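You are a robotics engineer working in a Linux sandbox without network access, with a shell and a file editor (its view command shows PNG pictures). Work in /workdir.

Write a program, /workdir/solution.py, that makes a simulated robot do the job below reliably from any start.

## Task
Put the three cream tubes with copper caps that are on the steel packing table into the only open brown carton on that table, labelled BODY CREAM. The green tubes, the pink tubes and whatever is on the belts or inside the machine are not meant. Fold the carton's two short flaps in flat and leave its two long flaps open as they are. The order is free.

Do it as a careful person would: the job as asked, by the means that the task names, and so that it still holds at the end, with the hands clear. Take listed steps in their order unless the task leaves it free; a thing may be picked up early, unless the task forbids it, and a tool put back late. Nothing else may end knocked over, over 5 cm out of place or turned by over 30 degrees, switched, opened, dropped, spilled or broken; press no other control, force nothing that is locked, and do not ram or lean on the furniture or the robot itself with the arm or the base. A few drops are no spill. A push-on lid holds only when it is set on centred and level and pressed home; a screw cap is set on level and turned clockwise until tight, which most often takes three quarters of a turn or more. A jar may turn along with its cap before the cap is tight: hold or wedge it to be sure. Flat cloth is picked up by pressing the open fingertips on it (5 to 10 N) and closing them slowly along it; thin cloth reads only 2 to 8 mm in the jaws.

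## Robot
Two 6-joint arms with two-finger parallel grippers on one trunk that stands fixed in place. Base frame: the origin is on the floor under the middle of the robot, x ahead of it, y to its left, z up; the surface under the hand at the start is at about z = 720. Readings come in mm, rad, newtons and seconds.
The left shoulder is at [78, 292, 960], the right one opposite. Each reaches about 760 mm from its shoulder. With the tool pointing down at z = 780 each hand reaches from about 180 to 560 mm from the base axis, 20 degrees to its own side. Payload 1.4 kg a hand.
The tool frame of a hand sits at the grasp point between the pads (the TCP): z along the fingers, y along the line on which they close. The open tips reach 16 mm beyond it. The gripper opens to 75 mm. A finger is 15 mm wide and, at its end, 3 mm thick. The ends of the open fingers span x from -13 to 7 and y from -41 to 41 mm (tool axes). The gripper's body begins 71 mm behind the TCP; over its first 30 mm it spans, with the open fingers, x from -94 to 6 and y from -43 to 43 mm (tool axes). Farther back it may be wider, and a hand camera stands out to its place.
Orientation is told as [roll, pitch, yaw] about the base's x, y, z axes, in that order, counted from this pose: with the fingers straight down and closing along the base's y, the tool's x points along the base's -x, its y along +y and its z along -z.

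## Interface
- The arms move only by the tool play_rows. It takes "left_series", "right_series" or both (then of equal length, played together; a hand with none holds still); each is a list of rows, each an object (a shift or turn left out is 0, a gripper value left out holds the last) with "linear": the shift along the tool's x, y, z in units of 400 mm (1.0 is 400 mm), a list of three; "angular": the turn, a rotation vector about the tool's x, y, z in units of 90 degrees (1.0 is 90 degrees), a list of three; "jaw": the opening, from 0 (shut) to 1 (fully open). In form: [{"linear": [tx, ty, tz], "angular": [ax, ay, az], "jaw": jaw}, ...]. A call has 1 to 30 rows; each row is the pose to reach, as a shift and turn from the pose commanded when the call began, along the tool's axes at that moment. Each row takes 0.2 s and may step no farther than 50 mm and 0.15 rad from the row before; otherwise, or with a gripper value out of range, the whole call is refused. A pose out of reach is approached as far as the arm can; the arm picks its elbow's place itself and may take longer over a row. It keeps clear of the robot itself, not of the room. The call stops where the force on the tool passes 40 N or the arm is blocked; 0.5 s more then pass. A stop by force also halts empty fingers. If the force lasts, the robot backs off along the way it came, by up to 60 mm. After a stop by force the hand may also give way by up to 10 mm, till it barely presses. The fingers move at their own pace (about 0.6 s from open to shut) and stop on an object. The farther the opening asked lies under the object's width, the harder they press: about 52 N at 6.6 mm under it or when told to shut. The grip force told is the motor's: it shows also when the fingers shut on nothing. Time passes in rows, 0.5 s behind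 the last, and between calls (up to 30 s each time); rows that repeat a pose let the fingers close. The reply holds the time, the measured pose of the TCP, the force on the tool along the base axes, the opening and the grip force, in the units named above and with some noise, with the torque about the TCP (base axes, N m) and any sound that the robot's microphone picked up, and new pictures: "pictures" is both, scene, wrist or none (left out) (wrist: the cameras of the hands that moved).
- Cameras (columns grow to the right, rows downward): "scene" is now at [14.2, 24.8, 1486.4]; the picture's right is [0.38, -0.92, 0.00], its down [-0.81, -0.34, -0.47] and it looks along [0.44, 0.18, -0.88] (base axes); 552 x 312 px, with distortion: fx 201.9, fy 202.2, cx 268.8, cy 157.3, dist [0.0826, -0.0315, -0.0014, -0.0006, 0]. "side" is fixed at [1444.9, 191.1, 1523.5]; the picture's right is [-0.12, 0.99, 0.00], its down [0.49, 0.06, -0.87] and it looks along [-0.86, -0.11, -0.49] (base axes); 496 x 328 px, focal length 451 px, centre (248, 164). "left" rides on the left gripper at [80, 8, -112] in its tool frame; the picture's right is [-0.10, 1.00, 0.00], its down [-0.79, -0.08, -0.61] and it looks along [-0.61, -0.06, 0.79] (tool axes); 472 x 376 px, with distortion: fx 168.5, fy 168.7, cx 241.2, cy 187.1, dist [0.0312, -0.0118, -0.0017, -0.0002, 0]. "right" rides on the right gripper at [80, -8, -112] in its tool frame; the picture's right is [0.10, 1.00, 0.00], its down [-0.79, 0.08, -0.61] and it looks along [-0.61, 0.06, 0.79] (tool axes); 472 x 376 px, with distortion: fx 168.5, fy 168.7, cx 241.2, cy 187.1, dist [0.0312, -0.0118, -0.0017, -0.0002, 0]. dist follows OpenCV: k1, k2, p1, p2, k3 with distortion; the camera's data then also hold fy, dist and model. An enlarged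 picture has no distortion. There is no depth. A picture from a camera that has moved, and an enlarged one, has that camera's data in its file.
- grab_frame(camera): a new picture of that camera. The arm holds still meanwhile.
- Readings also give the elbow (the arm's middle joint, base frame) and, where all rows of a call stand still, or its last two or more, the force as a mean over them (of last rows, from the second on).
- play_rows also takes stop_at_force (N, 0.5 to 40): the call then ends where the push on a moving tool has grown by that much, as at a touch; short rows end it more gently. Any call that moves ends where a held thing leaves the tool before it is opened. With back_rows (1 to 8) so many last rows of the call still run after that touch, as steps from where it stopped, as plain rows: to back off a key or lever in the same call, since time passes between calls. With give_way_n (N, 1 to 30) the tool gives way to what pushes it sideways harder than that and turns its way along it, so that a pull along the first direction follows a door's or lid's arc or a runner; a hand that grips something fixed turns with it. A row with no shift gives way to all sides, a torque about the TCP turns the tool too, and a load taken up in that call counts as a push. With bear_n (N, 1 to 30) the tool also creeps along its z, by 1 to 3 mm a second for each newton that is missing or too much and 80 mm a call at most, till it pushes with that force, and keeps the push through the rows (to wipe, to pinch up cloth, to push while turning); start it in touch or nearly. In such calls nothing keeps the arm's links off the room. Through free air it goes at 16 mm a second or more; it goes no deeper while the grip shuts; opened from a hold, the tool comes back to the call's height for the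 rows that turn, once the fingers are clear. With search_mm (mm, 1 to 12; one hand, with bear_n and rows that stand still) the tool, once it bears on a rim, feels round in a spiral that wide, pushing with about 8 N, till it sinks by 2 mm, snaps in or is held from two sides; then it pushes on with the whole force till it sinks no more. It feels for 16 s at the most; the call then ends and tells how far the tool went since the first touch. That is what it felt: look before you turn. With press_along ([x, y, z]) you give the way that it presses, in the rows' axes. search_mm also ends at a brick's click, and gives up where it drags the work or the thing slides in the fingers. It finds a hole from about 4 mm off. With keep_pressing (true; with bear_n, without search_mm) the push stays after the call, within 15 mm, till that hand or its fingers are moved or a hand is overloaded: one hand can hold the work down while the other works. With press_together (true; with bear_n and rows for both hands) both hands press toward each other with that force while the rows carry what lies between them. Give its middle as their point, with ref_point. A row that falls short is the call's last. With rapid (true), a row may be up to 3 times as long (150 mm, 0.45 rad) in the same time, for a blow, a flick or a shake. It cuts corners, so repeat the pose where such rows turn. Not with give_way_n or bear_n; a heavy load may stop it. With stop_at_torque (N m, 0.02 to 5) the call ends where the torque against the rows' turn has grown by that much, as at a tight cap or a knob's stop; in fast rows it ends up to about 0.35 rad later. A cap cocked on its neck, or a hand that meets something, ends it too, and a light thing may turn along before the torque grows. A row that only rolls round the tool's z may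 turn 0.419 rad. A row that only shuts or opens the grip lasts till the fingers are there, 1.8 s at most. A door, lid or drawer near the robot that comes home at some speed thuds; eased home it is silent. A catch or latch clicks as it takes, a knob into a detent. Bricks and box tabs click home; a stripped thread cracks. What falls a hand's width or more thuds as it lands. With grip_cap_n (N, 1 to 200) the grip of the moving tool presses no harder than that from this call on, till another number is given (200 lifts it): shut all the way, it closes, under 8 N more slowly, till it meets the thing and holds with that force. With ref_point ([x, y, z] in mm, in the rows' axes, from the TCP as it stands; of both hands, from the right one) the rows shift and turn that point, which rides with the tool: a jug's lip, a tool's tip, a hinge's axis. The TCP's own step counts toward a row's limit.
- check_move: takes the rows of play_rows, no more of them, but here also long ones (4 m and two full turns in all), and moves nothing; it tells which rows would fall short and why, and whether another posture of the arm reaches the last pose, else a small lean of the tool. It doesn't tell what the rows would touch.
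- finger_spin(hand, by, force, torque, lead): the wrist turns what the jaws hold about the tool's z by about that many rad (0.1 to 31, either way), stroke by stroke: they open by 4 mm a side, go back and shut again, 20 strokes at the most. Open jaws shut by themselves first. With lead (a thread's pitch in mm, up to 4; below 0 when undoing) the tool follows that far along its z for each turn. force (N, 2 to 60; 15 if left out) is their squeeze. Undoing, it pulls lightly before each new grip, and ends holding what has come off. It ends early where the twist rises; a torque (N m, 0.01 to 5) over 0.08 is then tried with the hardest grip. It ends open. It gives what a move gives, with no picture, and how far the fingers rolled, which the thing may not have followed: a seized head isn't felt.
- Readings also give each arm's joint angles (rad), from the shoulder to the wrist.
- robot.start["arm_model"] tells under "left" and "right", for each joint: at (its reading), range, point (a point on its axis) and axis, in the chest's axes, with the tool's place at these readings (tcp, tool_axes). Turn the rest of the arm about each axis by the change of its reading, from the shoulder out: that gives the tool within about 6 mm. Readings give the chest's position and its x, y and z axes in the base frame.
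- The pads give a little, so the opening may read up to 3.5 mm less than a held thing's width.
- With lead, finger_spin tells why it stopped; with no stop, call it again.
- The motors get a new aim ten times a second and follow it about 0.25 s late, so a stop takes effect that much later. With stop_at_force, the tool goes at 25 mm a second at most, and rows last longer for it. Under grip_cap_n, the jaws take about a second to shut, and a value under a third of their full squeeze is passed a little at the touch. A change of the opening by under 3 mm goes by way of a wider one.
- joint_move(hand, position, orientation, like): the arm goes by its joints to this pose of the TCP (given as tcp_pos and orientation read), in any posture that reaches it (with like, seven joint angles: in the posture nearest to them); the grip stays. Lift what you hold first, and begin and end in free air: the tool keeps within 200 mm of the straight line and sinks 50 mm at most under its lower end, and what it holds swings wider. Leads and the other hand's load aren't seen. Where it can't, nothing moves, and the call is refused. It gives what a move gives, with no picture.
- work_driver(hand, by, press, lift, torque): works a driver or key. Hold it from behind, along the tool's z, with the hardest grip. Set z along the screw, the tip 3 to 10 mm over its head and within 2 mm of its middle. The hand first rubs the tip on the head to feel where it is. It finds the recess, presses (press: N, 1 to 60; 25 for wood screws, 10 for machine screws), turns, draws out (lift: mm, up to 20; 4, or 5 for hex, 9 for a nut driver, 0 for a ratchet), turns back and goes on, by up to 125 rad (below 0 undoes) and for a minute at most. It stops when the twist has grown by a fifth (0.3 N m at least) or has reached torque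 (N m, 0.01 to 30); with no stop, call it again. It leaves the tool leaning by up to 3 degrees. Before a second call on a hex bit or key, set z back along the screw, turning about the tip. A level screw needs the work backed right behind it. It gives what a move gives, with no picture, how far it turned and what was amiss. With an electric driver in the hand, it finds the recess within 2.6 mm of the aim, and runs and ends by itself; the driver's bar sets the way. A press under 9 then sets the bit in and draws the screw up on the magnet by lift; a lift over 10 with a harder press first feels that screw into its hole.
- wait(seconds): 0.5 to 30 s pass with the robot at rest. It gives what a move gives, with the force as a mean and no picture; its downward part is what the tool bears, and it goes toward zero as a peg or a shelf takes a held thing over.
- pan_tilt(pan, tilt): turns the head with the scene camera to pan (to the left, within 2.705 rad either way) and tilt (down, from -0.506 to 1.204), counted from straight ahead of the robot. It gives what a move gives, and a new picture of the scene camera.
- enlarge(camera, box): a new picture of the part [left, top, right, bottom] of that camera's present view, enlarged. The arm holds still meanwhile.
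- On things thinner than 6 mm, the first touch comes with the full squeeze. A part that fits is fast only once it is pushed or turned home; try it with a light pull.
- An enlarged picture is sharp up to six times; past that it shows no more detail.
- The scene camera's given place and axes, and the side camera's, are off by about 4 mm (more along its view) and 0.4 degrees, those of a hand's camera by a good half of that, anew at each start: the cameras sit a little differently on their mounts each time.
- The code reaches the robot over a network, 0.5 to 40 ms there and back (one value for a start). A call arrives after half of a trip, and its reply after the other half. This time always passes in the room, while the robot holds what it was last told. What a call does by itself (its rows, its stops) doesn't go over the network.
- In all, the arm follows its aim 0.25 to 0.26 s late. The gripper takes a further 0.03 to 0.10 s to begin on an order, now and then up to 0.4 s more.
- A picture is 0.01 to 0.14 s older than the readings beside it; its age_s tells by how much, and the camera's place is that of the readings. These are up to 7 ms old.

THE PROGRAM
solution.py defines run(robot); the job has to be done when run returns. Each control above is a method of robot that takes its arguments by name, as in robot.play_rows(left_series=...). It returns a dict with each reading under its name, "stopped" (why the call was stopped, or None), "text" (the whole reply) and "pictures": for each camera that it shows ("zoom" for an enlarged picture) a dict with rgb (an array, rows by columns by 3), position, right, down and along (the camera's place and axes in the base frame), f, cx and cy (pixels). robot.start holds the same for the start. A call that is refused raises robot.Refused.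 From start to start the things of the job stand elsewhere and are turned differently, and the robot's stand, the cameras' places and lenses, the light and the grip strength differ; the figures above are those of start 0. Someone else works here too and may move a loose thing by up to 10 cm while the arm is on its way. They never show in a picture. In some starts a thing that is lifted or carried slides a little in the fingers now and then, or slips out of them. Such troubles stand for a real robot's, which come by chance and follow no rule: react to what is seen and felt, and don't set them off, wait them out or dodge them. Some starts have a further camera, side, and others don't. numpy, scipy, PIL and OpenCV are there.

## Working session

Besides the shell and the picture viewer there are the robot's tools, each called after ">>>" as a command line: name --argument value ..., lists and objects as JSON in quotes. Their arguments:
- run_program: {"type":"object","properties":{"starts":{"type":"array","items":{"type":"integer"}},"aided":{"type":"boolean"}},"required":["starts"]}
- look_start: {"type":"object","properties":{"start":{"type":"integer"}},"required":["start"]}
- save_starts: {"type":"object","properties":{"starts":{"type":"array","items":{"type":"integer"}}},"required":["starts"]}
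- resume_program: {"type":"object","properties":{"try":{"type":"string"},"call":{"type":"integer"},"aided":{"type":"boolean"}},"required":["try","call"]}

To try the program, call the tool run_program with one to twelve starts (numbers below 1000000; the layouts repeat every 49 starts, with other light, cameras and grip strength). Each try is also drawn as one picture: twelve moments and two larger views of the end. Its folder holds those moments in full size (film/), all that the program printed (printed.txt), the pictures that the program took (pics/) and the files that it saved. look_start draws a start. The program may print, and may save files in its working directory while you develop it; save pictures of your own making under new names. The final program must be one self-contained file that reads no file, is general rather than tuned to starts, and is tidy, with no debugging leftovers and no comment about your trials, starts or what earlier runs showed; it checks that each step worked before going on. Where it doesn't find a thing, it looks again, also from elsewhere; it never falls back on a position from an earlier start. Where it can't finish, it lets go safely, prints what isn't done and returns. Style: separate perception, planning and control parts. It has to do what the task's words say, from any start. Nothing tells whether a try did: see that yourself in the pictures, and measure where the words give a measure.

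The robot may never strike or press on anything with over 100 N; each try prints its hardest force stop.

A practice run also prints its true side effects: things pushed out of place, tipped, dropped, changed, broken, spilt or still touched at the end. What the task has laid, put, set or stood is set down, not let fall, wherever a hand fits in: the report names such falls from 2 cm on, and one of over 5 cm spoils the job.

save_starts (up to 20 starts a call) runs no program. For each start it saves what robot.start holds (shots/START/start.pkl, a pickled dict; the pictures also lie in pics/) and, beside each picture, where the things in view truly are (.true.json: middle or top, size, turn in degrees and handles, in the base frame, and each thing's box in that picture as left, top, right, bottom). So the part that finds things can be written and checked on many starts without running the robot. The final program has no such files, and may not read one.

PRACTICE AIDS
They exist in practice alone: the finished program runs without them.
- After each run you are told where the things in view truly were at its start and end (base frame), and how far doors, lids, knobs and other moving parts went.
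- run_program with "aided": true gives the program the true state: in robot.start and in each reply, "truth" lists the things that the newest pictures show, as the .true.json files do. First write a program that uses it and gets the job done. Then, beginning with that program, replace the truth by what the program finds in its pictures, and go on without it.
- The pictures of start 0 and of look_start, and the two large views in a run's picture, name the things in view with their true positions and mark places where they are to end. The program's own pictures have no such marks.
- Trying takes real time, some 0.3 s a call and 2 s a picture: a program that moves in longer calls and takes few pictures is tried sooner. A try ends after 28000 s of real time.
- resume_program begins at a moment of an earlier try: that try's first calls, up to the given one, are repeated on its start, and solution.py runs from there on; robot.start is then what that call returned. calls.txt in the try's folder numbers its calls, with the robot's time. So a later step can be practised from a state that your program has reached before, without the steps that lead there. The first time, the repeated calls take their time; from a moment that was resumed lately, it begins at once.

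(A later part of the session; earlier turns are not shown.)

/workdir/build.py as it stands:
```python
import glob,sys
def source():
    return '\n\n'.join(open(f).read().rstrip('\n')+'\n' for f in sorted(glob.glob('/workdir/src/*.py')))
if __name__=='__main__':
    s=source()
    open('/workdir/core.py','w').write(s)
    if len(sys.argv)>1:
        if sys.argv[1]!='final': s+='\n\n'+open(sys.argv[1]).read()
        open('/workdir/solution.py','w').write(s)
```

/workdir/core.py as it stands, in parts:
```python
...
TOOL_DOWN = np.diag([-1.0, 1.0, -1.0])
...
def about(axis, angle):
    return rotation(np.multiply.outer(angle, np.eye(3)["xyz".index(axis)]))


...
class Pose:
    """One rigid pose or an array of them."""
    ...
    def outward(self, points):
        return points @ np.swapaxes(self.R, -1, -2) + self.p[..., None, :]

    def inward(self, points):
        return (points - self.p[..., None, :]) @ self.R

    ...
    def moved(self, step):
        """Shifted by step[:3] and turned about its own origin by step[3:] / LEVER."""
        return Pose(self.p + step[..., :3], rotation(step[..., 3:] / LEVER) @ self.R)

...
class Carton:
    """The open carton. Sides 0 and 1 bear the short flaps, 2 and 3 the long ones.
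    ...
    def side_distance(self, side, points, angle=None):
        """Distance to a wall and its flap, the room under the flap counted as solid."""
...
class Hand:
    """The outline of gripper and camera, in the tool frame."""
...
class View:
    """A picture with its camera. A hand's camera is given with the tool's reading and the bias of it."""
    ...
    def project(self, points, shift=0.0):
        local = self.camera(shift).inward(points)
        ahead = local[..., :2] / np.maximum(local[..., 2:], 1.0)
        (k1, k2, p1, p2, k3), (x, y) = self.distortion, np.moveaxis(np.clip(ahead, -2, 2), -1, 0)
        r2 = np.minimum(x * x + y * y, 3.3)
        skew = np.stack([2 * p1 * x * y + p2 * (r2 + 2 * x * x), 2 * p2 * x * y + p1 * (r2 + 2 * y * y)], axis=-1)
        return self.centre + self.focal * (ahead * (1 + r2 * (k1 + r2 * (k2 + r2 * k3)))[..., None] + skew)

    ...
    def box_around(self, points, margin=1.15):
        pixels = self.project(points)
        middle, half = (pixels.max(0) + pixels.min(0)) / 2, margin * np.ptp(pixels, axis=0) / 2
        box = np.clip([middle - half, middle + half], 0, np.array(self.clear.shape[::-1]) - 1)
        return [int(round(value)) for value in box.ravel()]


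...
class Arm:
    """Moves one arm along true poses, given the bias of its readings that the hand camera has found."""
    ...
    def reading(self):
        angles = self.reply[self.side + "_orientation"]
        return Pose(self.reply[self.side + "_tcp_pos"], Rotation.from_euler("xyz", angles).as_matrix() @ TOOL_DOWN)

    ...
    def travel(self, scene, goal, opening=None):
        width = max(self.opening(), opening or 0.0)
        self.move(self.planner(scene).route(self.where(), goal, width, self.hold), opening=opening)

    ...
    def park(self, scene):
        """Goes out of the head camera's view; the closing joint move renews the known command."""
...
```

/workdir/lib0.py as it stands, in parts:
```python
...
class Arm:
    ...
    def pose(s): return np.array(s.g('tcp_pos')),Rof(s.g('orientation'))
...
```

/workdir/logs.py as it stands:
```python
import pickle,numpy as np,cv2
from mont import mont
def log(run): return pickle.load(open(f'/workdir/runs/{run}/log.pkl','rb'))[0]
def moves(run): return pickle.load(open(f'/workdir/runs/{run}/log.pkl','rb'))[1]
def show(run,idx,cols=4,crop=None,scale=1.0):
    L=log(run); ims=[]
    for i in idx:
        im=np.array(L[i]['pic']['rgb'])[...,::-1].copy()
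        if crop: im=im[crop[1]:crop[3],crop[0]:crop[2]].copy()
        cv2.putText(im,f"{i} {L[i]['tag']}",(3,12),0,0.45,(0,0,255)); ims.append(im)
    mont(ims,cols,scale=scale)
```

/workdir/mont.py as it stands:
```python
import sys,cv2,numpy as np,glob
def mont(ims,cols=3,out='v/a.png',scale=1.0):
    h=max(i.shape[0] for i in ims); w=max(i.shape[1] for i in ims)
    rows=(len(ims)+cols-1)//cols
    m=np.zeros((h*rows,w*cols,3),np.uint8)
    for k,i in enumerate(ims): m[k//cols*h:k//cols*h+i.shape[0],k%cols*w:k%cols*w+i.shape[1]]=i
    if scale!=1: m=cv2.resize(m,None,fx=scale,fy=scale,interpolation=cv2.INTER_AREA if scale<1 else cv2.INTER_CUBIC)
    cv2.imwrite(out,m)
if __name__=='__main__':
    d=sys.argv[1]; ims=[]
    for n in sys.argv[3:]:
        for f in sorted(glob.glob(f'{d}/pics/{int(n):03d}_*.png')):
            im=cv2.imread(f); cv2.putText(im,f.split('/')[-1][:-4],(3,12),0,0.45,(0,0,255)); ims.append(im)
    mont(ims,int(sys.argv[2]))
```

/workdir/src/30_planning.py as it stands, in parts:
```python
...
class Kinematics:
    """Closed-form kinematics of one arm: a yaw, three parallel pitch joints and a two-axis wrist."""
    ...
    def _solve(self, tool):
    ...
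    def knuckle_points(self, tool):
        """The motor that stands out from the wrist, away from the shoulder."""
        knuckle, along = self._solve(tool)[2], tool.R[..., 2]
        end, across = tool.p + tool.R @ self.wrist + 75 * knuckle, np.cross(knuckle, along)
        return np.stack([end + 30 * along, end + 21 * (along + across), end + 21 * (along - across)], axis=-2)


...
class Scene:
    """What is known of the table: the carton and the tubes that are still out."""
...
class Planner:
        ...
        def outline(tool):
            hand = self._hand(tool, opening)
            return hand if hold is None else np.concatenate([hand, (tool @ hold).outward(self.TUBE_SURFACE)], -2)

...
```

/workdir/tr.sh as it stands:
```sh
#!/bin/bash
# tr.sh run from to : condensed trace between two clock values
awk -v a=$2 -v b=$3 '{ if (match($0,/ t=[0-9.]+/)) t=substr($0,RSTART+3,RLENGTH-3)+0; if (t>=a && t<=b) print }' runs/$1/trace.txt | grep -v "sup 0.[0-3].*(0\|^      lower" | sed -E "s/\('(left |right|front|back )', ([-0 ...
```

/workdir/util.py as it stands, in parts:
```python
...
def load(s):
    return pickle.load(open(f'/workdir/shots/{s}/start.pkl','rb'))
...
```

```bash
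cd /workdir && python3 -c "
from logs import *
show('015_start26',[13,14,15,17],cols=2,scale=1.6)
" && grep -n "lower\|let_go" runs/015_start26/trace.txt | head -20; ./tr.sh 015_start26 170 600 170 | grep -v "^ #.* tube\|TRUE" | head -120
```

```text
66:      lower left t=121.2 p=[440.6 135.8 849. ] lag=[-0.3  2.1 -1.6] o=40.4  
67:      lower left t=122.2 p=[440.3 137.1 829.4] lag=[-0.7  1.2 -1.9] o=40.4  
68:      lower left t=123.1 p=[440.1 135.8 810.9] lag=[-1.3  2.9 -3.4] o=40.4  
69:      lower left t=124.3 p=[438.  138.  781.1] lag=[-0.2  1.2 -1.9] o=40.4  
70:      lower left t=125.0 p=[438.8 136.4 774.8] lag=[-1.3  2.9 -3.6] o=40.4  
71:      lower left t=125.7 p=[438.1 137.  765.3] lag=[-0.9  2.5 -2.1] o=40.4  
72:      lower left t=126.5 p=[435.8 137.8 756.6] lag=[ 1.1  1.8 -1.4] o=40.4  
73:      lower left t=127.2 p=[435.8 138.3 754.2] lag=[ 0.8  1.5 -7. ] o=40.4  
74:      lower left t=127.9 p=[436.6 137.7 753.6] lag=[ -0.3   2.2 -14.3] o=40.4  
75:   lowered: tube at [428.   99.2 748.5] 
76:      let_go left t=128.9 p=[437.2 137.4 748.8] lag=[-0.9  2.5 -9.5] o=51.9  
110:      lower right t=183.6 p=[454.6  43.7 843.6] lag=[2.7 3.1 7.8] o=40.8  
111:      lower right t=184.6 p=[453.9  45.3 829.4] lag=[1.9 2.5 2. ] o=40.8  
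112:      lower right t=185.5 p=[454.1  47.1 813.9] lag=[ 0.3  1.7 -2.4] o=40.8  
113:      lower right t=186.6 p=[451.1  48.3 785.5] lag=[ 1.3  1.9 -1.1] o=40.8  
114:      lower right t=187.4 p=[451.7  49.7 779. ] lag=[ 0.1  0.9 -2.6] o=40.8  
115:      lower right t=188.1 p=[451.2  50.  772.1] lag=[-0.   1.  -3.7] o=40.8  
116:      lower right t=188.8 p=[449.   48.6 763.2] lag=[ 1.6  2.8 -2.7] o=40.8  
117:      lower right t=189.6 p=[449.1  49.  762.8] lag=[  0.9   2.8 -10.3] o=40.8  
118:   lowered: tube at [462.5  91.2 751.6] 
 withdraw right t=171.6 p=[ 552.2 -302.7 820.9] lag=[ 5.7 -0.7 13.7] o=40.8 
 #20 held d=[-0.8 -2.6 1. 0.6 -2.1 -2.9] tip [45.4 -1.3 -9.7] sup 0.96/28 
 descent cost 3 rest [ 0.1 -21.5 19.6] 
 travel right t=177.4 p=[450.4 34. 938.6] lag=[ 1.1 1.2 -3.2] o=40.8 
 #21 held d=[ 0.7 0.4 0.2 -0.3 1. 0.1] tip [44.6 -0.9 -9.4] sup 0.89/32 
 #21 carton [439.8 95.8] 77.3 flaps [-37.5 -84.5 -36.3 -40.4] +-[1.7 1.5] bias [ 1.3 -7.1 -2.9 -2.7 4.4 -0.5] sup 0.79/79 
 descent cost 4 rest [ 1.9 -17.4 18.3] (1.7s)
 place right t=181.6 p=[456.7 41.9 868.4] lag=[2.1 0.9 0.8] o=40.8 
 #22 held d=[ 0.3 -0.4 -1. 0. 0.1 -0.3] tip [ 44.1 -1.2 -10.3] sup 0.86/31 
 #22 carton [439.8 95.8] 77.3 flaps [-37.5 -84.6 -36.4 -39.9] +-[1.7 1.5] bias [ 2.6 -8.1 -1.8 -2. 5.1 -0.7] sup 0.70/63 
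 descent cost 3 rest [ 2. -21.4 20.1] 
 lowered: tube at [462.5 91.2 751.6] 
 let_go right t=190.5 p=[451.5 50.5 764.1] lag=[ -1.5 1.3 -11.6] o=51.9 
 withdraw right t=193.3 p=[454.8 37.3 925.4] lag=[ 0.8 0.3 11.5] o=51.9 
 #23 carton [439.8 95.8] 77.3 flaps [-37.5 -84.7 -36.1 -40.2] +-[1.7 1.5] bias [ 1. -7.9 -4.3 -1.8 6. 1.8] sup 0.79/100 
 filling 0.62 
 travel right t=199.9 p=[ 201.3 -529.3 1012.8] lag=[-0.3 1.4 2.9] o=51.9 
 #25 carton [442.5 96.7] 76.0 flaps [-37.6 -85.2 -36. -41.8] +-[1.3 2.1]  sup 0.82/159 
SURVEY carton [442.5 96.7] 76.0 flaps [-37.6 -85.2 -36. -41.8] loose [[423, -256]] filled 2 (3.7s)
PLAN total 1 flaps [-37.6 -85.2] right cost 1 tube [ 423.1 -255.7] flip False place 41 pitch 4 tilt 1 Slot(lane=0, lift=16.0) end 1 (6.4s)
 travel right t=216.6 p=[ 423.6 -302.9 840.1] lag=[-2.1 0.9 -5.3] o=59.8 
 pick right t=218.4 p=[ 424.1 -300.1 782.6] lag=[-1.6 -0.2 -4.8] o=59.8 
 pick right t=220.2 p=[ 424.1 -298.8 739.9] lag=[-3. -0.6 -4.8] o=59.8 
 pick right t=221.3 p=[ 423.5 -299.4 739.7] lag=[-2.4 0. -4.6] o=40.9 
 withdraw right t=223.3 p=[ 415.9 -302.2 826.1] lag=[5.7 0.1 8.7] o=40.9 
 #28 held d=[-1. -2.5 1.7 -1.4 -0.9 -3.2] tip [ 44.8 -1.5 -11.3] sup 1.00/23 
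 descent cost 1 rest [-0.3 1.3 33.5] 
 travel right t=226.4 p=[ 443.4 -260.6 935.9] lag=[0. 0. 0.] o=0.0 stopped in row 7 (right hand): the held thing left the tool; the commanded pose is now the measured one
Looking again: the tube slipped out of the right hand
 travel right t=232.0 p=[ 197. -518.7 1022.9] lag=[ 1.2 0.6 -1.8] o=0.0 
 #30 carton [442.5 96.7] 76.0 flaps [-37.5 -85.2 -36. -43.1] +-[1.3 2.1]  sup 0.83/159 
SURVEY carton [442.5 96.7] 76.0 flaps [-37.5 -85.2 -36. -43.1] loose [[454, -283]] filled 2 (3.2s)
PLAN total 1 flaps [-37.5 -85.2] right cost 1 tube [ 454.1 -282.5] flip False place 35 pitch 5 tilt 2 Slot(lane=0, lift=16.0) end 1 (7.1s)
 travel right t=249.5 p=[ 469.5 -324.1 839.1] lag=[-2.5 2.8 -5.3] o=59.9 
 pick right t=251.3 p=[ 471. -319.4 781.8] lag=[-4. 0.7 -4.9] o=59.9 
 pick right t=253.1 p=[ 465.1 -317.2 741. ] lag=[-2.5 1.1 -6.9] o=59.9 
 pick right t=254.3 p=[ 464.1 -317.4 740.8] lag=[-1.5 1.3 -6.7] o=41.6 
 withdraw right t=256.2 p=[ 461.7 -320. 824.1] lag=[ 5.2 -1.3 9.8] o=41.6 
 #33 held d=[-1.6 0.4 0.6 -0.1 -1.2 -0.2] tip [ 37.7 -1.9 -10.4] sup 0.95/32 
 descent cost 1 rest [-0.4 1.2 33.9] (1.5s)
 travel right t=262.7 p=[424.2 54.9 935.1] lag=[ 1.4 2. -0.7] o=41.6 
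 #34 held d=[ 1.1 0.3 -1.1 0.3 0.6 -0.6] tip [ 36.3 -1.6 -11.2] sup 0.87/34 
 #34 carton [442.5 96.8] 76.0 flaps [-37.5 -85.1 -36.1 -43.1] +-[1.7 1.6] bias [ 1.1 -7.1 -2.1 -2.2 2.5 -0.9] sup 0.81/69 
 descent cost 1 rest [ 1.5 2.2 32.8] 
 place right t=265.1 p=[420.8 58.7 867.6] lag=[0. 3.1 0.1] o=41.6 
 #35 held d=[-0.2 0.3 -0.4 0.2 -0.7 0.6] tip [ 36.5 -1.4 -11.6] sup 0.85/30 
 #35 carton [442.5 96.8] 76.0 flaps [-37.5 -84.9 -36.3 -43.1] +-[1.7 1.5] bias [ 4. -8.6 -0.9 -2.3 3.8 -0.8] sup 0.65/66 
 descent cost 1 rest [ 1.4 1.9 32.9] 
 lowered: tube at [439.2 103.2 771.9] 
 let_go right t=272.7 p=[430.7 68.4 776.6] lag=[-0.8 -2.6 -8.3] o=52.5 
 withdraw right t=275.5 p=[421.8 57. 930.2] lag=[ 0. -0.1 4.5] o=52.5 
 #36 carton [442.5 96.8] 76.0 flaps [-37.5 -85. -36.1 -43. ] +-[1.7 1.7] bias [ 3.1 -9.6 -2.5 -2.7 4.4 -1.8] sup 0.79/83 
 filling 0.69 
 travel right t=282.2 p=[ 204.5 -531.5 1015.5] lag=[-1.4 1.9 2. ] o=52.5 
 #38 carton [442.5 96.7] 76.0 flaps [-37.5 -85.3 -36. -44. ] +-[1.3 2.1]  sup 0.82/159 
SURVEY carton [442.5 96.7] 76.0 flaps [-37.5 -85.3 -36. -44. ] loose [] filled 3 (3.7s)
SWINGPLAN side 0 to 90 left cost 3 (1.8s)
SWINGPLAN side 1 to 90 right cost 16 (3.0s)
SWINGPLAN side 0 to 90 left cost 3 (1.4s)
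 swing left t=294.3 p=[ 199.5 520.4 1019.9] lag=[ 0.5 -0.4 0.1] o=0.0 
 travel left t=298.2 p=[479.3 261.4 918.3] lag=[ 1.2 -1.6 -3. ] o=0.0 
 #39 carton [442.5 96.7] 76.0 flaps [-34.6 -85.3 -35.9 -44. ] +-[1.1 1.7] bias [ 3.3 4.9 2.4 1.3 -1.4 3.2] sup 0.91/62 
 swing left t=300.0 p=[478. 248.6 884. ] lag=[ 1. -2.2 -4.7] o=0.0 
 #40 carton [442.5 96.7] 76.0 flaps [-35. -85.3 -35.8 -44. ] +-[0.9 1.7] bias [ 3.6 6. 2.8 1. -1.9 3.4] sup 0.90/63 
 swing left t=302.9 p=[460.7 180.6 892.4] lag=[ 1.6 -1.5 4.7] o=0.0 
 #41 carton [442.6 96.7] 76.0 flaps [180.7 -85.3 -36.3 -44.1] +-[1.4 1.7] bias [ 2.7 8.6 1.5 0.9 -2.3 3.8] sup 0.75/91 
 #41 carton [442.6 96.7] 76.0 flaps [180.7 -85.3 -36.3 -44.1] +-[1.4 1.7] bias [ 2.7 8.6 1.5 0.9 -2.3 3.8] sup 0.75/91 (1.3s)
 withdraw left t=305.6 p=[465.6 204.2 926.7] lag=[3.4 1.8 6.8] o=0.0 
 travel left t=309.6 p=[ 204.1 526.3 1019.5] lag=[-1.4 2.3 2. ] o=0.0 
 #43 carton [442.5 96.6] 76.0 flaps [ 17.8 -85.1 -35.9 -44.6] +-[0.7 2.1]  sup 0.77/157 
 #43 carton [442.5 96.6] 76.0 flaps [ 17.8 -85.1 -35.9 -44.6] +-[0.7 2.1]  sup 0.77/157 (1.4s)
SURVEY carton [442.5 96.6] 76.0 flaps [ 17.8 -85.1 -35.9 -44.6] loose [] filled 3 (4.2s)
SWINGPLAN side 0 to 90 left cost 0 
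SWINGPLAN side 1 to 90 right cost 16 (2.7s)
SWINGPLAN side 0 to 90 left cost 0 
 swing left t=318.8 p=[ 201.1 518.8 1018.8] lag=[-1.1 1.2 1.2] o=0.0 
 travel left t=323.6 p=[465.8 190.1 947.2] lag=[ 0.2 -1. -4.8] o=0.0 
 #44 carton [442.5 96.6] 76.0 flaps [ 22.6 -84.4 -36. -44.7] +-[1.5 1.2] bias [1.3 7.3 1. 0.4 0.1 3.5] sup 0.84/126 (1.8s)
 swing left t=327.3 p=[466.2 185.7 902.9] lag=[-0.3 -1.6 -0.5] o=0.0 
 #45 carton [442.5 96.6] 76.0 flaps [ 22.6 -84.1 -36. -44.7] +-[1.4 1.1] bias [2.1 7.8 0.7 0.5 0.7 3.7] sup 0.79/110 (2.1s)
 swing left t=332.0 p=[456.7 139.5 871.2] lag=[-1.8 0.1 -6.4] o=0.0 
 #46 carton [442.5 96.6] 76.0 flaps [ 71.7 -84. -36. -44.7] +-[5.1 1.1] bias [ 2.2 8.1 -0.3 0.8 1.1 3.7] sup 0.84/94 
 swing left t=333.5 p=[456.4 136.8 859.1] lag=[-2.1 0.3 -6.8] o=0.0 
 #47 carton [442.5 96.6] 76.0 flaps [ 81.1 -83.9 -36. -44.7] +-[5.5 1.1] bias [ 2.8 8.7 -0.4 0.4 1.2 3.7] sup 0.82/91 
 swing left t=335.1 p=[457.3 137. 851.2] lag=[-2.6 -0.2 -7.4] o=0.0 
 #48 carton [442.5 96.6] 76.0 flaps [ 86.2 -83.8 -36. -44.7] +-[4.3 1.1] bias [ 2.5 8.2 -1. 0.5 1.4 3.5] sup 0.84/86 
 swing left t=336.3 p=[456.5 136.5 845.8] lag=[-2.1 -0.4 -6.2] o=0.0 ['heard: thud']
 #49 carton [442.5 96.6] 76.0 flaps [ 89.9 -84. -36. -44.7] +-[3.6 1.1] bias [ 2.5 7.9 -0.5 0.8 1.4 3.5] sup 0.84/86 
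 withdraw left t=338.4 p=[453.5 137.5 895.8] lag=[ 0.7 -0.8 8. ] o=0.0 
 travel left t=343.4 p=[ 203.2 527.1 1017.5] lag=[-0.7 0.8 2. ] o=0.0 
 #51 carton [442.4 96.7] 76.0 flaps [ 91.7 -84.9 -35.9 -45.5] +-[1.7 2.1]  sup 0.84/150 
SURVEY carton [442.4 96.7] 76.0 flaps [ 91.7 -84.9 -35.9 -45.5] loose [] filled 3 (5.0s)
SWINGPLAN side 1 to 90 right cost 16 (5.4s)
SWINGPLAN side 1 to 90 right cost 16 (5.0s)
 swing right t=361.1 p=[ 200.6 -520.6 1018.8] lag=[-0.6 0.6 1.2] o=0.2 
 travel right t=366.4 p=[ 397.1 -104. 844.3] lag=[-4.3 1.1 -2.3] o=0.2 
 #52 carton [442.4 96.7] 76.0 flaps [ 92.8 -84.3 -35.9 -45.6] +-[1.1 1.5] bias [ 7. -1.3 3.8 2.9 3. -0.9] sup 0.69/112 (1.6s)
 swing right t=369.7 p=[399.1 -74.8 819. ] lag=[ 2. 1.1 -2.2] o=0.2 
 #53 carton [442.4 96.7] 76.0 flaps [ 92.9 -83.7 -35.9 -45.9] +-[0.9 1.2] bias [ 8.1 -2.3 3.3 2.1 3.6 -0.3] sup 0.67/111 (1.6s)
 swing right t=374.0 p=[408.5 -36.3 879.9] lag=[2.7 2.4 6.3] o=0.2 
 #54 carton [442.4 96.7] 76.0 flaps [ 93. -36.5 -36. -45.7] +-[1. 1.1] bias [ 7.1 -3.6 2.8 0.4 4.7 -0.6] sup 0.74/115 
 #54 carton [442.4 96.7] 76.0 flaps [ 93. -36.5 -36. -45.7] +-[1. 1.1] bias [ 7.1 -3.6 2.8 0.4 4.7 -0.6] sup 0.74/115 (1.4s)
 swing right t=377.6 p=[422.1 8.9 898.6] lag=[-0.1 0.9 -3.6] o=0.2 
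 #55 carton [442.4 96.7] 76.0 flaps [ 92.4 19.5 -35.6 -45.6] +-[1.2 1.1] bias [ 7.3 -4.3 3. -0.9 4.7 -0.7] sup 0.77/115 (1.2s)
 swing right t=380.9 p=[432.1 45.6 867.8] lag=[-0.8 0.9 -5. ] o=0.2 
 #56 carton [442.4 96.7] 76.0 flaps [ 92.6 75.7 -35.8 -45.6] +-[1.2 3.2] bias [ 8.3 -5.1 2.2 -1.7 5.1 -1.1] sup 0.81/100 
 swing right t=382.3 p=[433.2 46.6 859.9] lag=[-0.4 0.9 -4.5] o=0.2 
 #57 carton [442.4 96.7] 76.0 flaps [ 92.5 84.4 -35.9 -45.6] +-[1.2 3.2] bias [ 8.6 -5.2 2.4 -1.8 5.6 -1.4] sup 0.80/99 
 swing right t=383.6 p=[433.2 47. 855.8] lag=[ 0. 1.2 -4.7] o=0.2 ['heard: thud']
 #58 carton [442.4 96.7] 76.0 flaps [ 92.4 88.9 -36. -45.6] +-[1.2 6.3] bias [ 8.8 -5.1 2.3 -2.1 5.6 -1.3] sup 0.79/94 
 withdraw right t=385.5 p=[431.6 48.9 896.3] lag=[0.6 1. 8.1] o=0.2 
 travel right t=391.6 p=[ 210.6 -524.1 1018.7] lag=[-1.8 -1. 3.6] o=0.2 
 #60 carton [442.3 96.6] 76.0 flaps [ 91.7 89.9 -35.7 -46.4] +-[1.7 1.8]  sup 0.86/156 
SURVEY carton [442.3 96.6] 76.0 flaps [ 91.7 89.9 -35.7 -46.4] loose [] filled 3 (4.6s)
SWINGPLAN side 3 to -37 right cost 28 (2.2s)
SWINGPLAN side 3 to -37 right cost 28 (1.8s)
 swing right t=401.3 p=[ 201.2 -519.6 1016.6] lag=[-1.2 -0.4 3.4] o=0.2 
 travel right t=407.1 p=[566.4 -14.5 897.9] lag=[-3. 1.9 -4.1] o=0.2 
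 #61 carton [442.3 96.6] 76.0 flaps [ 92. 89.8 -35.7 -48.7] +-[1.4 1.4] bias [ 4.1 0.4 4.1 1.4 -0.7 -0.8] sup 0.65/65 
 swing right t=409.1 p=[569.4 15.2 870.2] lag=[ 1.2 1.8 -4.8] o=0.2 
```

View /workdir/v/a.png

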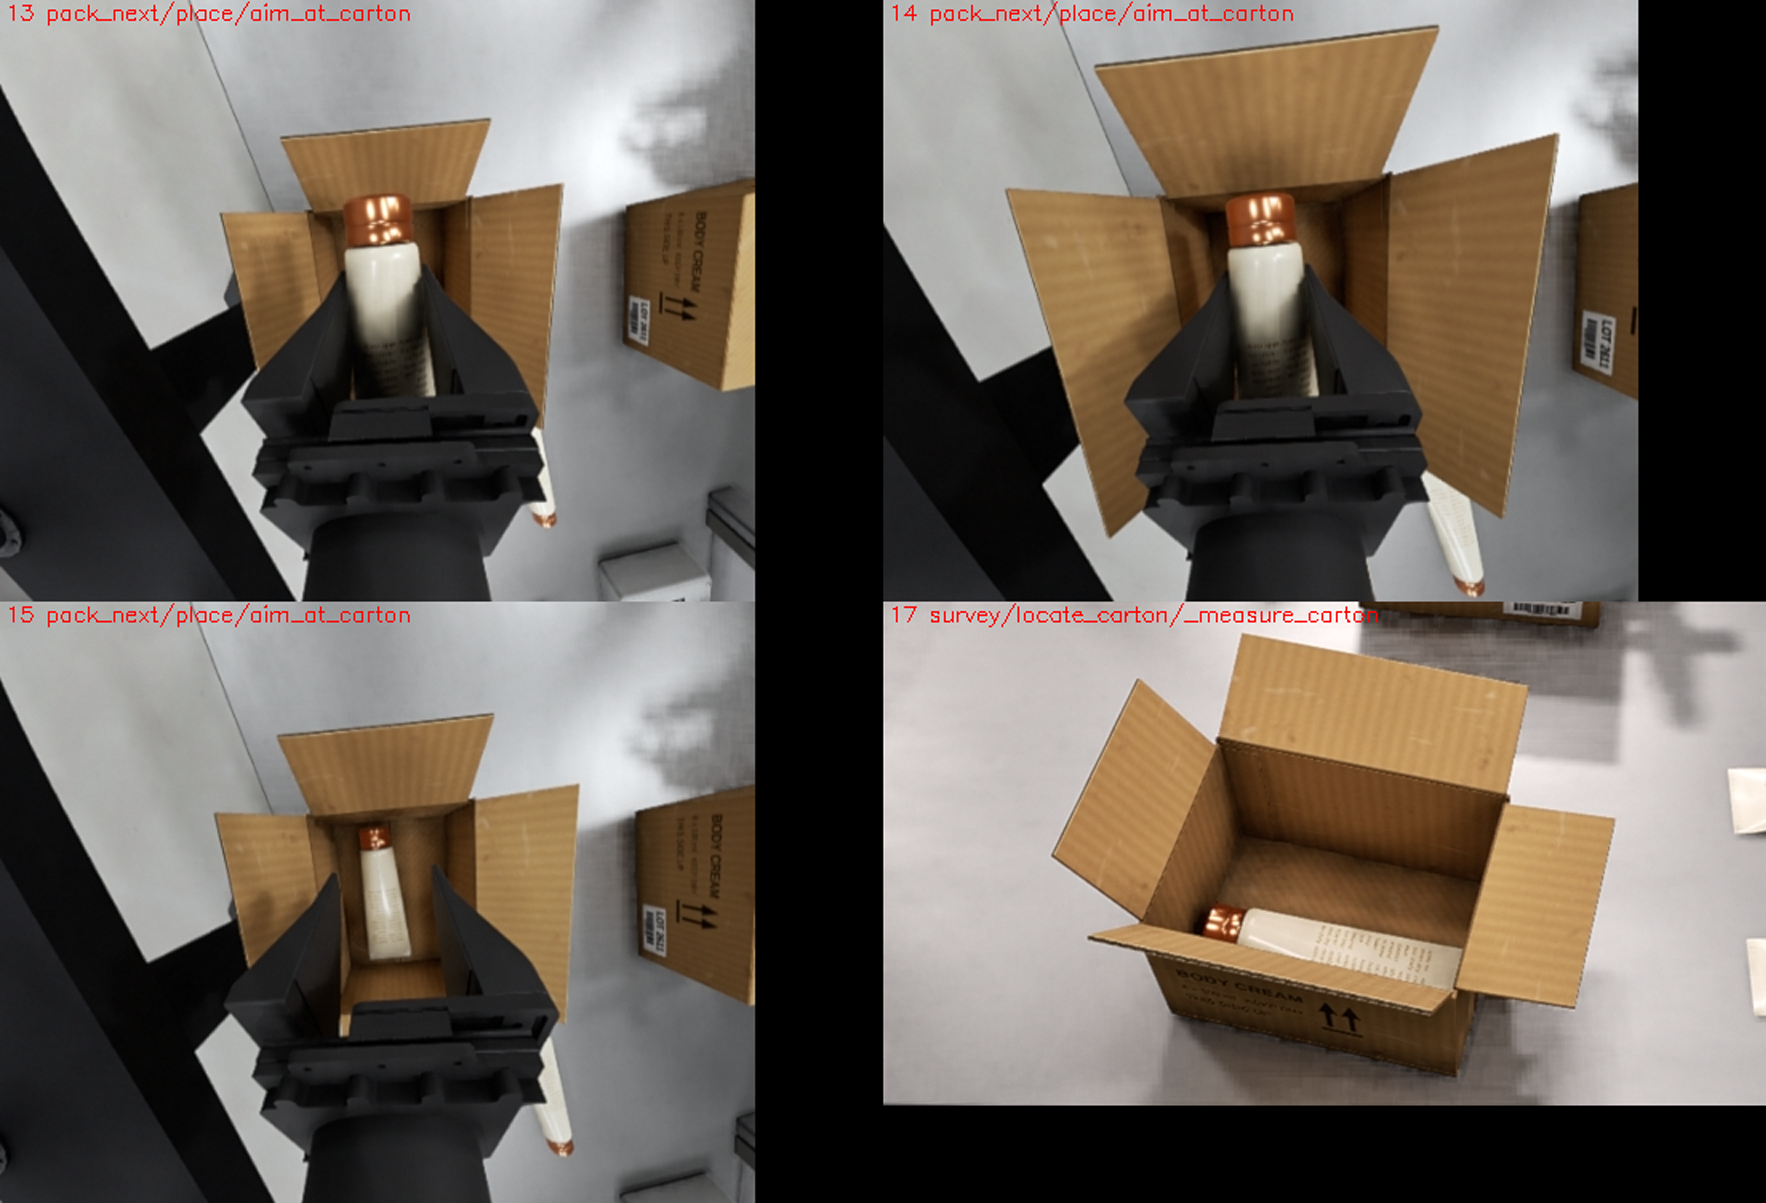

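```bash
cd /workdir && cat > k1.py <<'E'
from pt import *
import pickle,sys
np.set_printoptions(precision=1,suppress=True,linewidth=200)
st=pickle.load(open('shots/26/start.pkl','rb'))
K=Kinematics(st['arm_model']['left'],np.array(st['chest position']))
print('wrist',K.wrist,'link',K.link,K.upper,K.fore)
c=Carton(439.5,96.1,np.radians(77.3),np.radians([-36,-84,-35,-35]))
bias=np.array([4.6,9.7,-1.4,0,-.8,3.6])
for side,cmds,r in moves('015_start26'):
    if side=='left' and 118<r['clock']<132:
        tool=Pose(r['left_tcp_pos'],Rotation.from_euler('xyz',r['left_orientation']).as_matrix()@TOOL_DOWN).moved(bias)
        H=tool.outward(Hand.outline(45)); kn=K.knuckle_points(tool); w=tool.outward(K.wrist[None])
        d=c.side_distance(3,H); dk=c.side_distance(3,kn)
        print(r['clock'],tool.p,'hand',d.min().round(1),Hand.outline(45)[d.argmin()],'knuckle',dk,c.pose.inward(kn)[0],'wrist',c.pose.inward(w)[0], np.array(r['left_joint angles']), c.pose.R.T@tool.R[:,2])
E
python3 k1.py; ls runs/015_start26 runs/015_start26/film; python3 -c "
import pickle;st=pickle.load(open('/workdir/shots/26/start.pkl','rb'));print(st['arm_model']['left'])"
```

```text
wrist [ -43.9   -0.  -166.3] link 74.01340805586257 264.00972966993186 252.2031289052877
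118.8 [442.  135.1 873. ] hand 49.8 [-94.   47.2 -52. ] knuckle [83.4 91.8 91.3] [-87.9 -59.  247.1] wrist [-69.5   8.9 286.8] [ 0.7  0.8  0.   1.2  1.3  2.  -1.1] [ 0.4 -0.  -0.9]
121.2 [440.6 135.8 849. ] hand 37.0 [-94.   47.2 -52. ] knuckle [68.9 70.3 76.9] [-84.5 -61.  224.6] wrist [-66.1   6.4 265.2] [ 0.7  0.9  0.   1.3  1.2  1.9 -1.1] [ 0.4  0.  -0.9]
122.2 [440.3 137.1 829.4] hand 27.4 [-94.   47.2 -52. ] knuckle [57.1 58.3 65.1] [-81.3 -62.3 205.9] wrist [-63.1   4.9 246.9] [ 0.7  0.9  0.   1.3  1.2  1.9 -1.1] [ 0.4  0.  -0.9]
123.1 [440.1 135.8 810.9] hand 25.3 [-94.   48.5 -70. ] knuckle [45.6 46.6 53.7] [-81.1 -63.8 188.1] wrist [-62.7   3.  229.6] [ 0.7  0.9  0.   1.3  1.1  1.9 -1.1] [ 0.4  0.  -0.9]
124.3 [438.  138.  781.1] hand 26.4 [-94.   48.5 -70. ] knuckle [27.1 27.6 35.2] [-77.  -65.2 157.8] wrist [-59.1   0.6 201. ] [ 0.6  1.   0.   1.3  1.1  1.9 -1.1] [ 0.4  0.1 -0.9]
125.0 [438.8 136.4 774.8] hand 25.4 [-94.   48.5 -70. ] knuckle [23.3 23.9 31.6] [-77.8 -66.1 152.5] wrist [-59.6  -0.  195.3] [ 0.6  1.   0.   1.3  1.1  1.9 -1.1] [ 0.3  0.1 -0.9]
125.7 [438.1 137.  765.3] hand 25.8 [  8.   48.5 -70. ] knuckle [18.2 18.7 26.5] [-76.2 -66.  143.6] wrist [-58.   -0.1 186.5] [ 0.6  1.   0.   1.3  1.   1.9 -1.1] [ 0.3  0.1 -0.9]
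126.5 [435.8 137.8 756.6] hand 27.4 [  8.   48.5 -70. ] knuckle [13.4 13.8 21.7] [-76.  -65.  133.7] wrist [-57.9   0.4 177.6] [ 0.6  1.   0.   1.3  1.   1.9 -1.1] [ 0.3  0.1 -0.9]
127.2 [435.8 138.3 754.2] hand 27.3 [  8.   48.5 -70. ] knuckle [11.9 12.2 20.2] [-75.3 -65.1 131.3] wrist [-57.3   0.2 175.3] [ 0.6  1.   0.   1.3  1.   1.9 -1.1] [ 0.3  0.1 -0.9]
127.9 [436.6 137.7 753.6] hand 26.1 [  8.   48.5 -70. ] knuckle [10.1 10.3 18.3] [-75.9 -66.6 130.1] wrist [-58.   -1.5 174.4] [ 0.6  1.   0.   1.3  1.   1.9 -1.1] [ 0.3  0.1 -0.9]
128.9 [437.2 137.4 748.8] hand 25.5 [  8.   48.5 -70. ] knuckle [ 7.3  7.5 15.5] [-75.3 -67.2 126.1] wrist [-57.3  -2.  170.2] [ 0.6  1.1  0.   1.3  1.   1.9 -1.2] [ 0.3  0.1 -0.9]
131.8 [441.2 137.1 931.3] hand 83.8 [-94.   47.2 -52. ] knuckle [132.1 148.6 131.9] [-88.7 -55.6 303.6] wrist [-70.5  12.6 342.7] [ 0.7  0.8  0.   1.1  1.4  2.  -1.1] [ 0.4 -0.  -0.9]
runs/015_start26:
calls.txt
film
film.png
log.pkl
pics
printed.txt
solution.py
trace.txt

runs/015_start26/film:
00_0s.png
01_44s.png
02_56s.png
03_106s.png
04_121s.png
05_165s.png
06_187s.png
07_232s.png
08_263s.png
09_319s.png
10_361s.png
11_422s.png
{'at': [-0.65555, 0.0918, 0.0, 1.55474, 1.48964, 1.58232, -0.65206], 'range': [[-2.58309, 3.01942], [-1.53589, 2.05949], [0.0, 0.0], [0.03491, 3.05433], [-1.53589, 1.53589], [0.03491, 3.10669], [-2.05949, 2.05949]], 'point': [[60.0, 300.0, -40.9], [75.9, 312.2, 0.0], [75.9, 312.2, 0.0], [95.1, 326.9, 262.9], [292.3, 478.6, 304.2], [323.9, 503.0, 230.4], [292.5, 479.3, 194.9]], 'axis': [[0.0, 0.0, -1.0], [-0.6096, 0.7927, 0.0], [0.0, 0.0, 0.0], [-0.6096, 0.7927, 0.0], [-0.6096, 0.7927, 0.0], [0.7927, 0.6096, 0.0053], [0.0027, -0.0123, 0.9999]], 'slides': [False, False, False, False, False, False, False], 'tcp': [248.2, 480.8, 64.0],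 'tool_axes': [[-1.0, -0.0036, 0.0027], [-0.0035, 0.9999, 0.0123], [-0.0027, 0.0123, -0.9999]]}
```

View /workdir/runs/015_start26/film/04_121s.png

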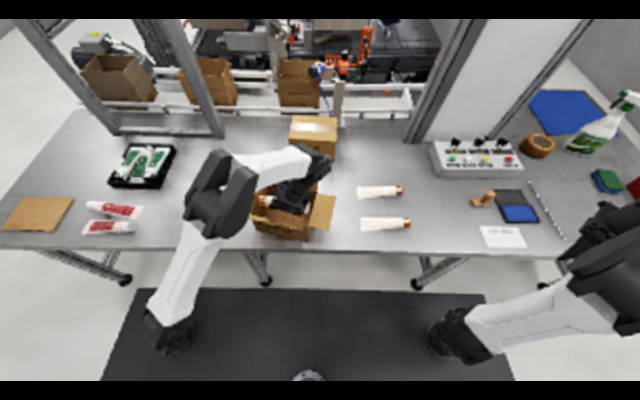

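```bash
cd /workdir && cat dev_probe.py | head -30; cat > dev_probe2.py <<'E'
import pickle
def run(robot):
    arms=[Arm(robot,s) for s in('left','right')]; L,R=arms; out=[]
    sc=Scene(None,[])
    R.park(sc)
    for pitch in (0.0,-0.9):
      for p in ([420,100,1000],):
        goal=Pose(p,about('z',-0.5)@about('y',pitch)@TOOL_DOWN)
        L.travel(sc,goal); 
        r=robot.pan_tilt(pan=0.3,tilt=0.8); v=View(r['pictures']['scene'])
        w=L.reading().outward(L.kinematics.wrist[None])[0]
        pts=w+110*np.vstack([np.eye(3),-np.eye(3)])
        z=robot.enlarge(camera='scene',box=v.box_around(pts))
        out.append((z['pictures']['zoom'],L.reading().p,L.reading().R))
        s=robot.grab_frame(camera='side'); v=View(s['pictures']['side'])
        z=robot.enlarge(camera='side',box=v.box_around(pts))
        out.append((z['pictures']['zoom'],L.reading().p,L.reading().R))
    # knuckle seen from the side
    for p in ([150,-20,1050],[200,-50,1000]):
        goal=Pose([300,-20,1000],about('z',-0.95)@TOOL_DOWN)
        L.travel(sc,goal)
        w=L.reading().outward(L.kinematics.wrist[None])[0]
        pts=w+110*np.vstack([np.eye(3),-np.eye(3)])
        s=robot.grab_frame(camera='side'); v=View(s['pictures']['side'])
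        z=robot.enlarge(camera='side',box=v.box_around(pts))
        out.append((z['pictures']['zoom'],L.reading().p,L.reading().R))
        r=robot.pan_tilt(pan=0.0,tilt=0.8); v=View(r['pictures']['scene'])
        z=robot.enlarge(camera='scene',box=v.box_around(pts))
        out.append((z['pictures']['zoom'],L.reading().p,L.reading().R))
        break
    pickle.dump((out,robot.start['arm_model'],robot.start['chest position']),open('probe.pkl','wb'))
E
python3 build.py dev_probe2.py
```

```text
import pickle
def run(robot):
    job=Job(robot)
    for arm in job.arms: arm.park(job.scene)
    rng=np.random.default_rng(0); out=[]
    for arm in job.arms:
        sg=1 if arm.side=='right' else -1
        arm.travel(job.scene,Pose([330,-60*sg,960],about('z',0.7*sg)@TOOL_DOWN))
        n=0
        while n<260:
            p=vector(rng.uniform(170,400),sg*rng.uniform(-200,300),rng.uniform(760,980))
            R=about('y',-rng.uniform(-0.3,1.1))@about('x',rng.uniform(-0.6,0.6))@about('z',rng.uniform(-3,3))@TOOL_DOWN
            P=Pose(p,R)
            if arm.kinematics.shortfall(P).max()>0: continue
            j0,j1=arm.kinematics.joints(Pose.stack([arm.command,P]))
            rows=[]
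            for s in np.linspace(0,1,7)[1:]:
                step=arm.command.inverse()@arm.kinematics.tool(j0+s*(j1-j0))
                rows.append({"linear": (step.p / 400).tolist(), "angular": (turn_of(step.R) / (np.pi / 2)).tolist()})
            try: r=robot.check_move(**{arm.side+'_series':rows})
            except robot.Refused as e: out.append((arm.side,p,R,'REF '+str(e))); n+=1; continue
            out.append((arm.side,p,R,r['text'])); n+=1
        arm.park(job.scene)
    pickle.dump(out,open('probe.pkl','wb'))
```

>>> run_program --starts '[0]' --aided true

```text
start 0: the program ran to its end; ended at 19 s after 17 calls; force stops 0; side effects: none; picture: runs/017_start0/film.png
truly, at the start (base frame, mm): body cream tube middle [430.0, 354.0, 730.0], turned 0.0 degrees; cardboard carton middle [506.0, 96.0, 777.0], turned 175.0 degrees; body cream tube middle [370.0, -207.0, 730.0], turned 0.0 degrees; body cream tube middle [510.0, -206.0, 730.0], turned 0.0 degrees; left carton flap middle [618.0, 87.0, 859.0], turned to -35.0 degrees (shut 90.0, open 0.0); right carton flap middle [394.0, 105.0, 859.0], turned to -35.0 degrees (shut 90.0, open 0.0); front carton flap middle [513.0, 184.0, 862.0], turned to -35.0 degrees (shut 90.0, open 0.0); back carton flap middle [499.0, 7.0, 862.0], turned to -35.0 degrees (shut 90.0, open 0.0); tube cap middle [430.0, 275.0, 740.0], turned 0.0 degrees; tube cap middle [370.0, -286.0, 740.0], turned 0.0 degrees; tube cap middle [510.0, -285.0, 740.0], turned 0.0 degrees
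truly, at the end (base frame, mm): body cream tube middle [430.0, 354.0, 730.0], turned 0.0 degrees; cardboard carton middle [506.0, 96.0, 777.0], turned 175.0 degrees; body cream tube middle [370.0, -207.0, 730.0], turned 0.0 degrees; body cream tube middle [510.0, -206.0, 730.0], turned 0.0 degrees; left carton flap middle [618.0, 87.0, 859.0], turned to -35.0 degrees (shut 90.0, open 0.0); right carton flap middle [394.0, 105.0, 859.0], turned to -35.0 degrees (shut 90.0, open 0.0); back carton flap middle [499.0, 7.0, 862.0], turned to -35.0 degrees (shut 90.0, open 0.0); front carton flap middle [513.0, 184.0, 862.0], turned to -35.0 degrees (shut 90.0, open 0.0); lot card middle [335.0, -610.0, 721.0], turned -90.0 degrees; tube cap middle [370.0, -286.0, 740.0], turned 0.0 degrees; rubber stamp middle [470.0, -580.0, 759.0], turned -85.0 degrees; tube cap middle [430.0, 275.0, 740.0], turned 0.0 degrees; ink pad middle [460.0, -695.0, 728.0], turned -90.0 degrees; tube cap middle [510.0, -285.0, 740.0], turned 0.0 degrees
truly, parts that move: left carton flap turns from 90 (shut) to 0 (open) degrees: -35 at the start, -35 to -35 on the way, -35 at the end; right carton flap turns from 90 (shut) to 0 (open) degrees: -35 at the start, -35 to -35 on the way, -35 at the end; front carton flap turns from 90 (shut) to 0 (open) degrees: -35 at the start, -35 to -35 on the way, -35 at the end; back carton flap turns from 90 (shut) to 0 (open) degrees: -35 at the start, -35 to -35 on the way, -35 at the end
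```

```bash
cd /workdir && cat > k2.py <<'E'
from pt import *
import pickle
out,model,chest=pickle.load(open('runs/017_start0/probe.pkl','rb'))
K=Kinematics(model['left'],np.array(chest))
ims=[]
for pic,p,R in out:
    v=View(pic); tool=Pose(p,R); im=np.array(pic['rgb'])[...,::-1].copy()
    im=(255*(im/255.)**0.55).astype(np.uint8); S=1.3; im=cv2.resize(im,None,fx=S,fy=S,interpolation=cv2.INTER_CUBIC)
    kn=K._solve(tool)[2]; al=R[:,2]; w=tool.outward(K.wrist[None])[0]; ac=np.cross(kn,al)
    a=np.arange(24)*np.pi/12
    for L,col in((75,(0,0,255)),(40,(0,255,255))):
        ring=w+L*kn+30*(np.outer(np.cos(a),al)+np.outer(np.sin(a),ac))
        for q in v.project(ring): cv2.circle(im,tuple((q*S).round().astype(int)),1,col,-1)
    for q in v.project(tool.outward(Hand.outline(75))): cv2.circle(im,tuple((q*S).round().astype(int)),2,(0,255,0),-1)
    for q in v.project(w[None]): cv2.circle(im,tuple((q*S).round().astype(int)),3,(255,0,0),-1)
    ims.append(im)
mont(ims,3)
E
python3 k2.py
```

```text
(no output)
```

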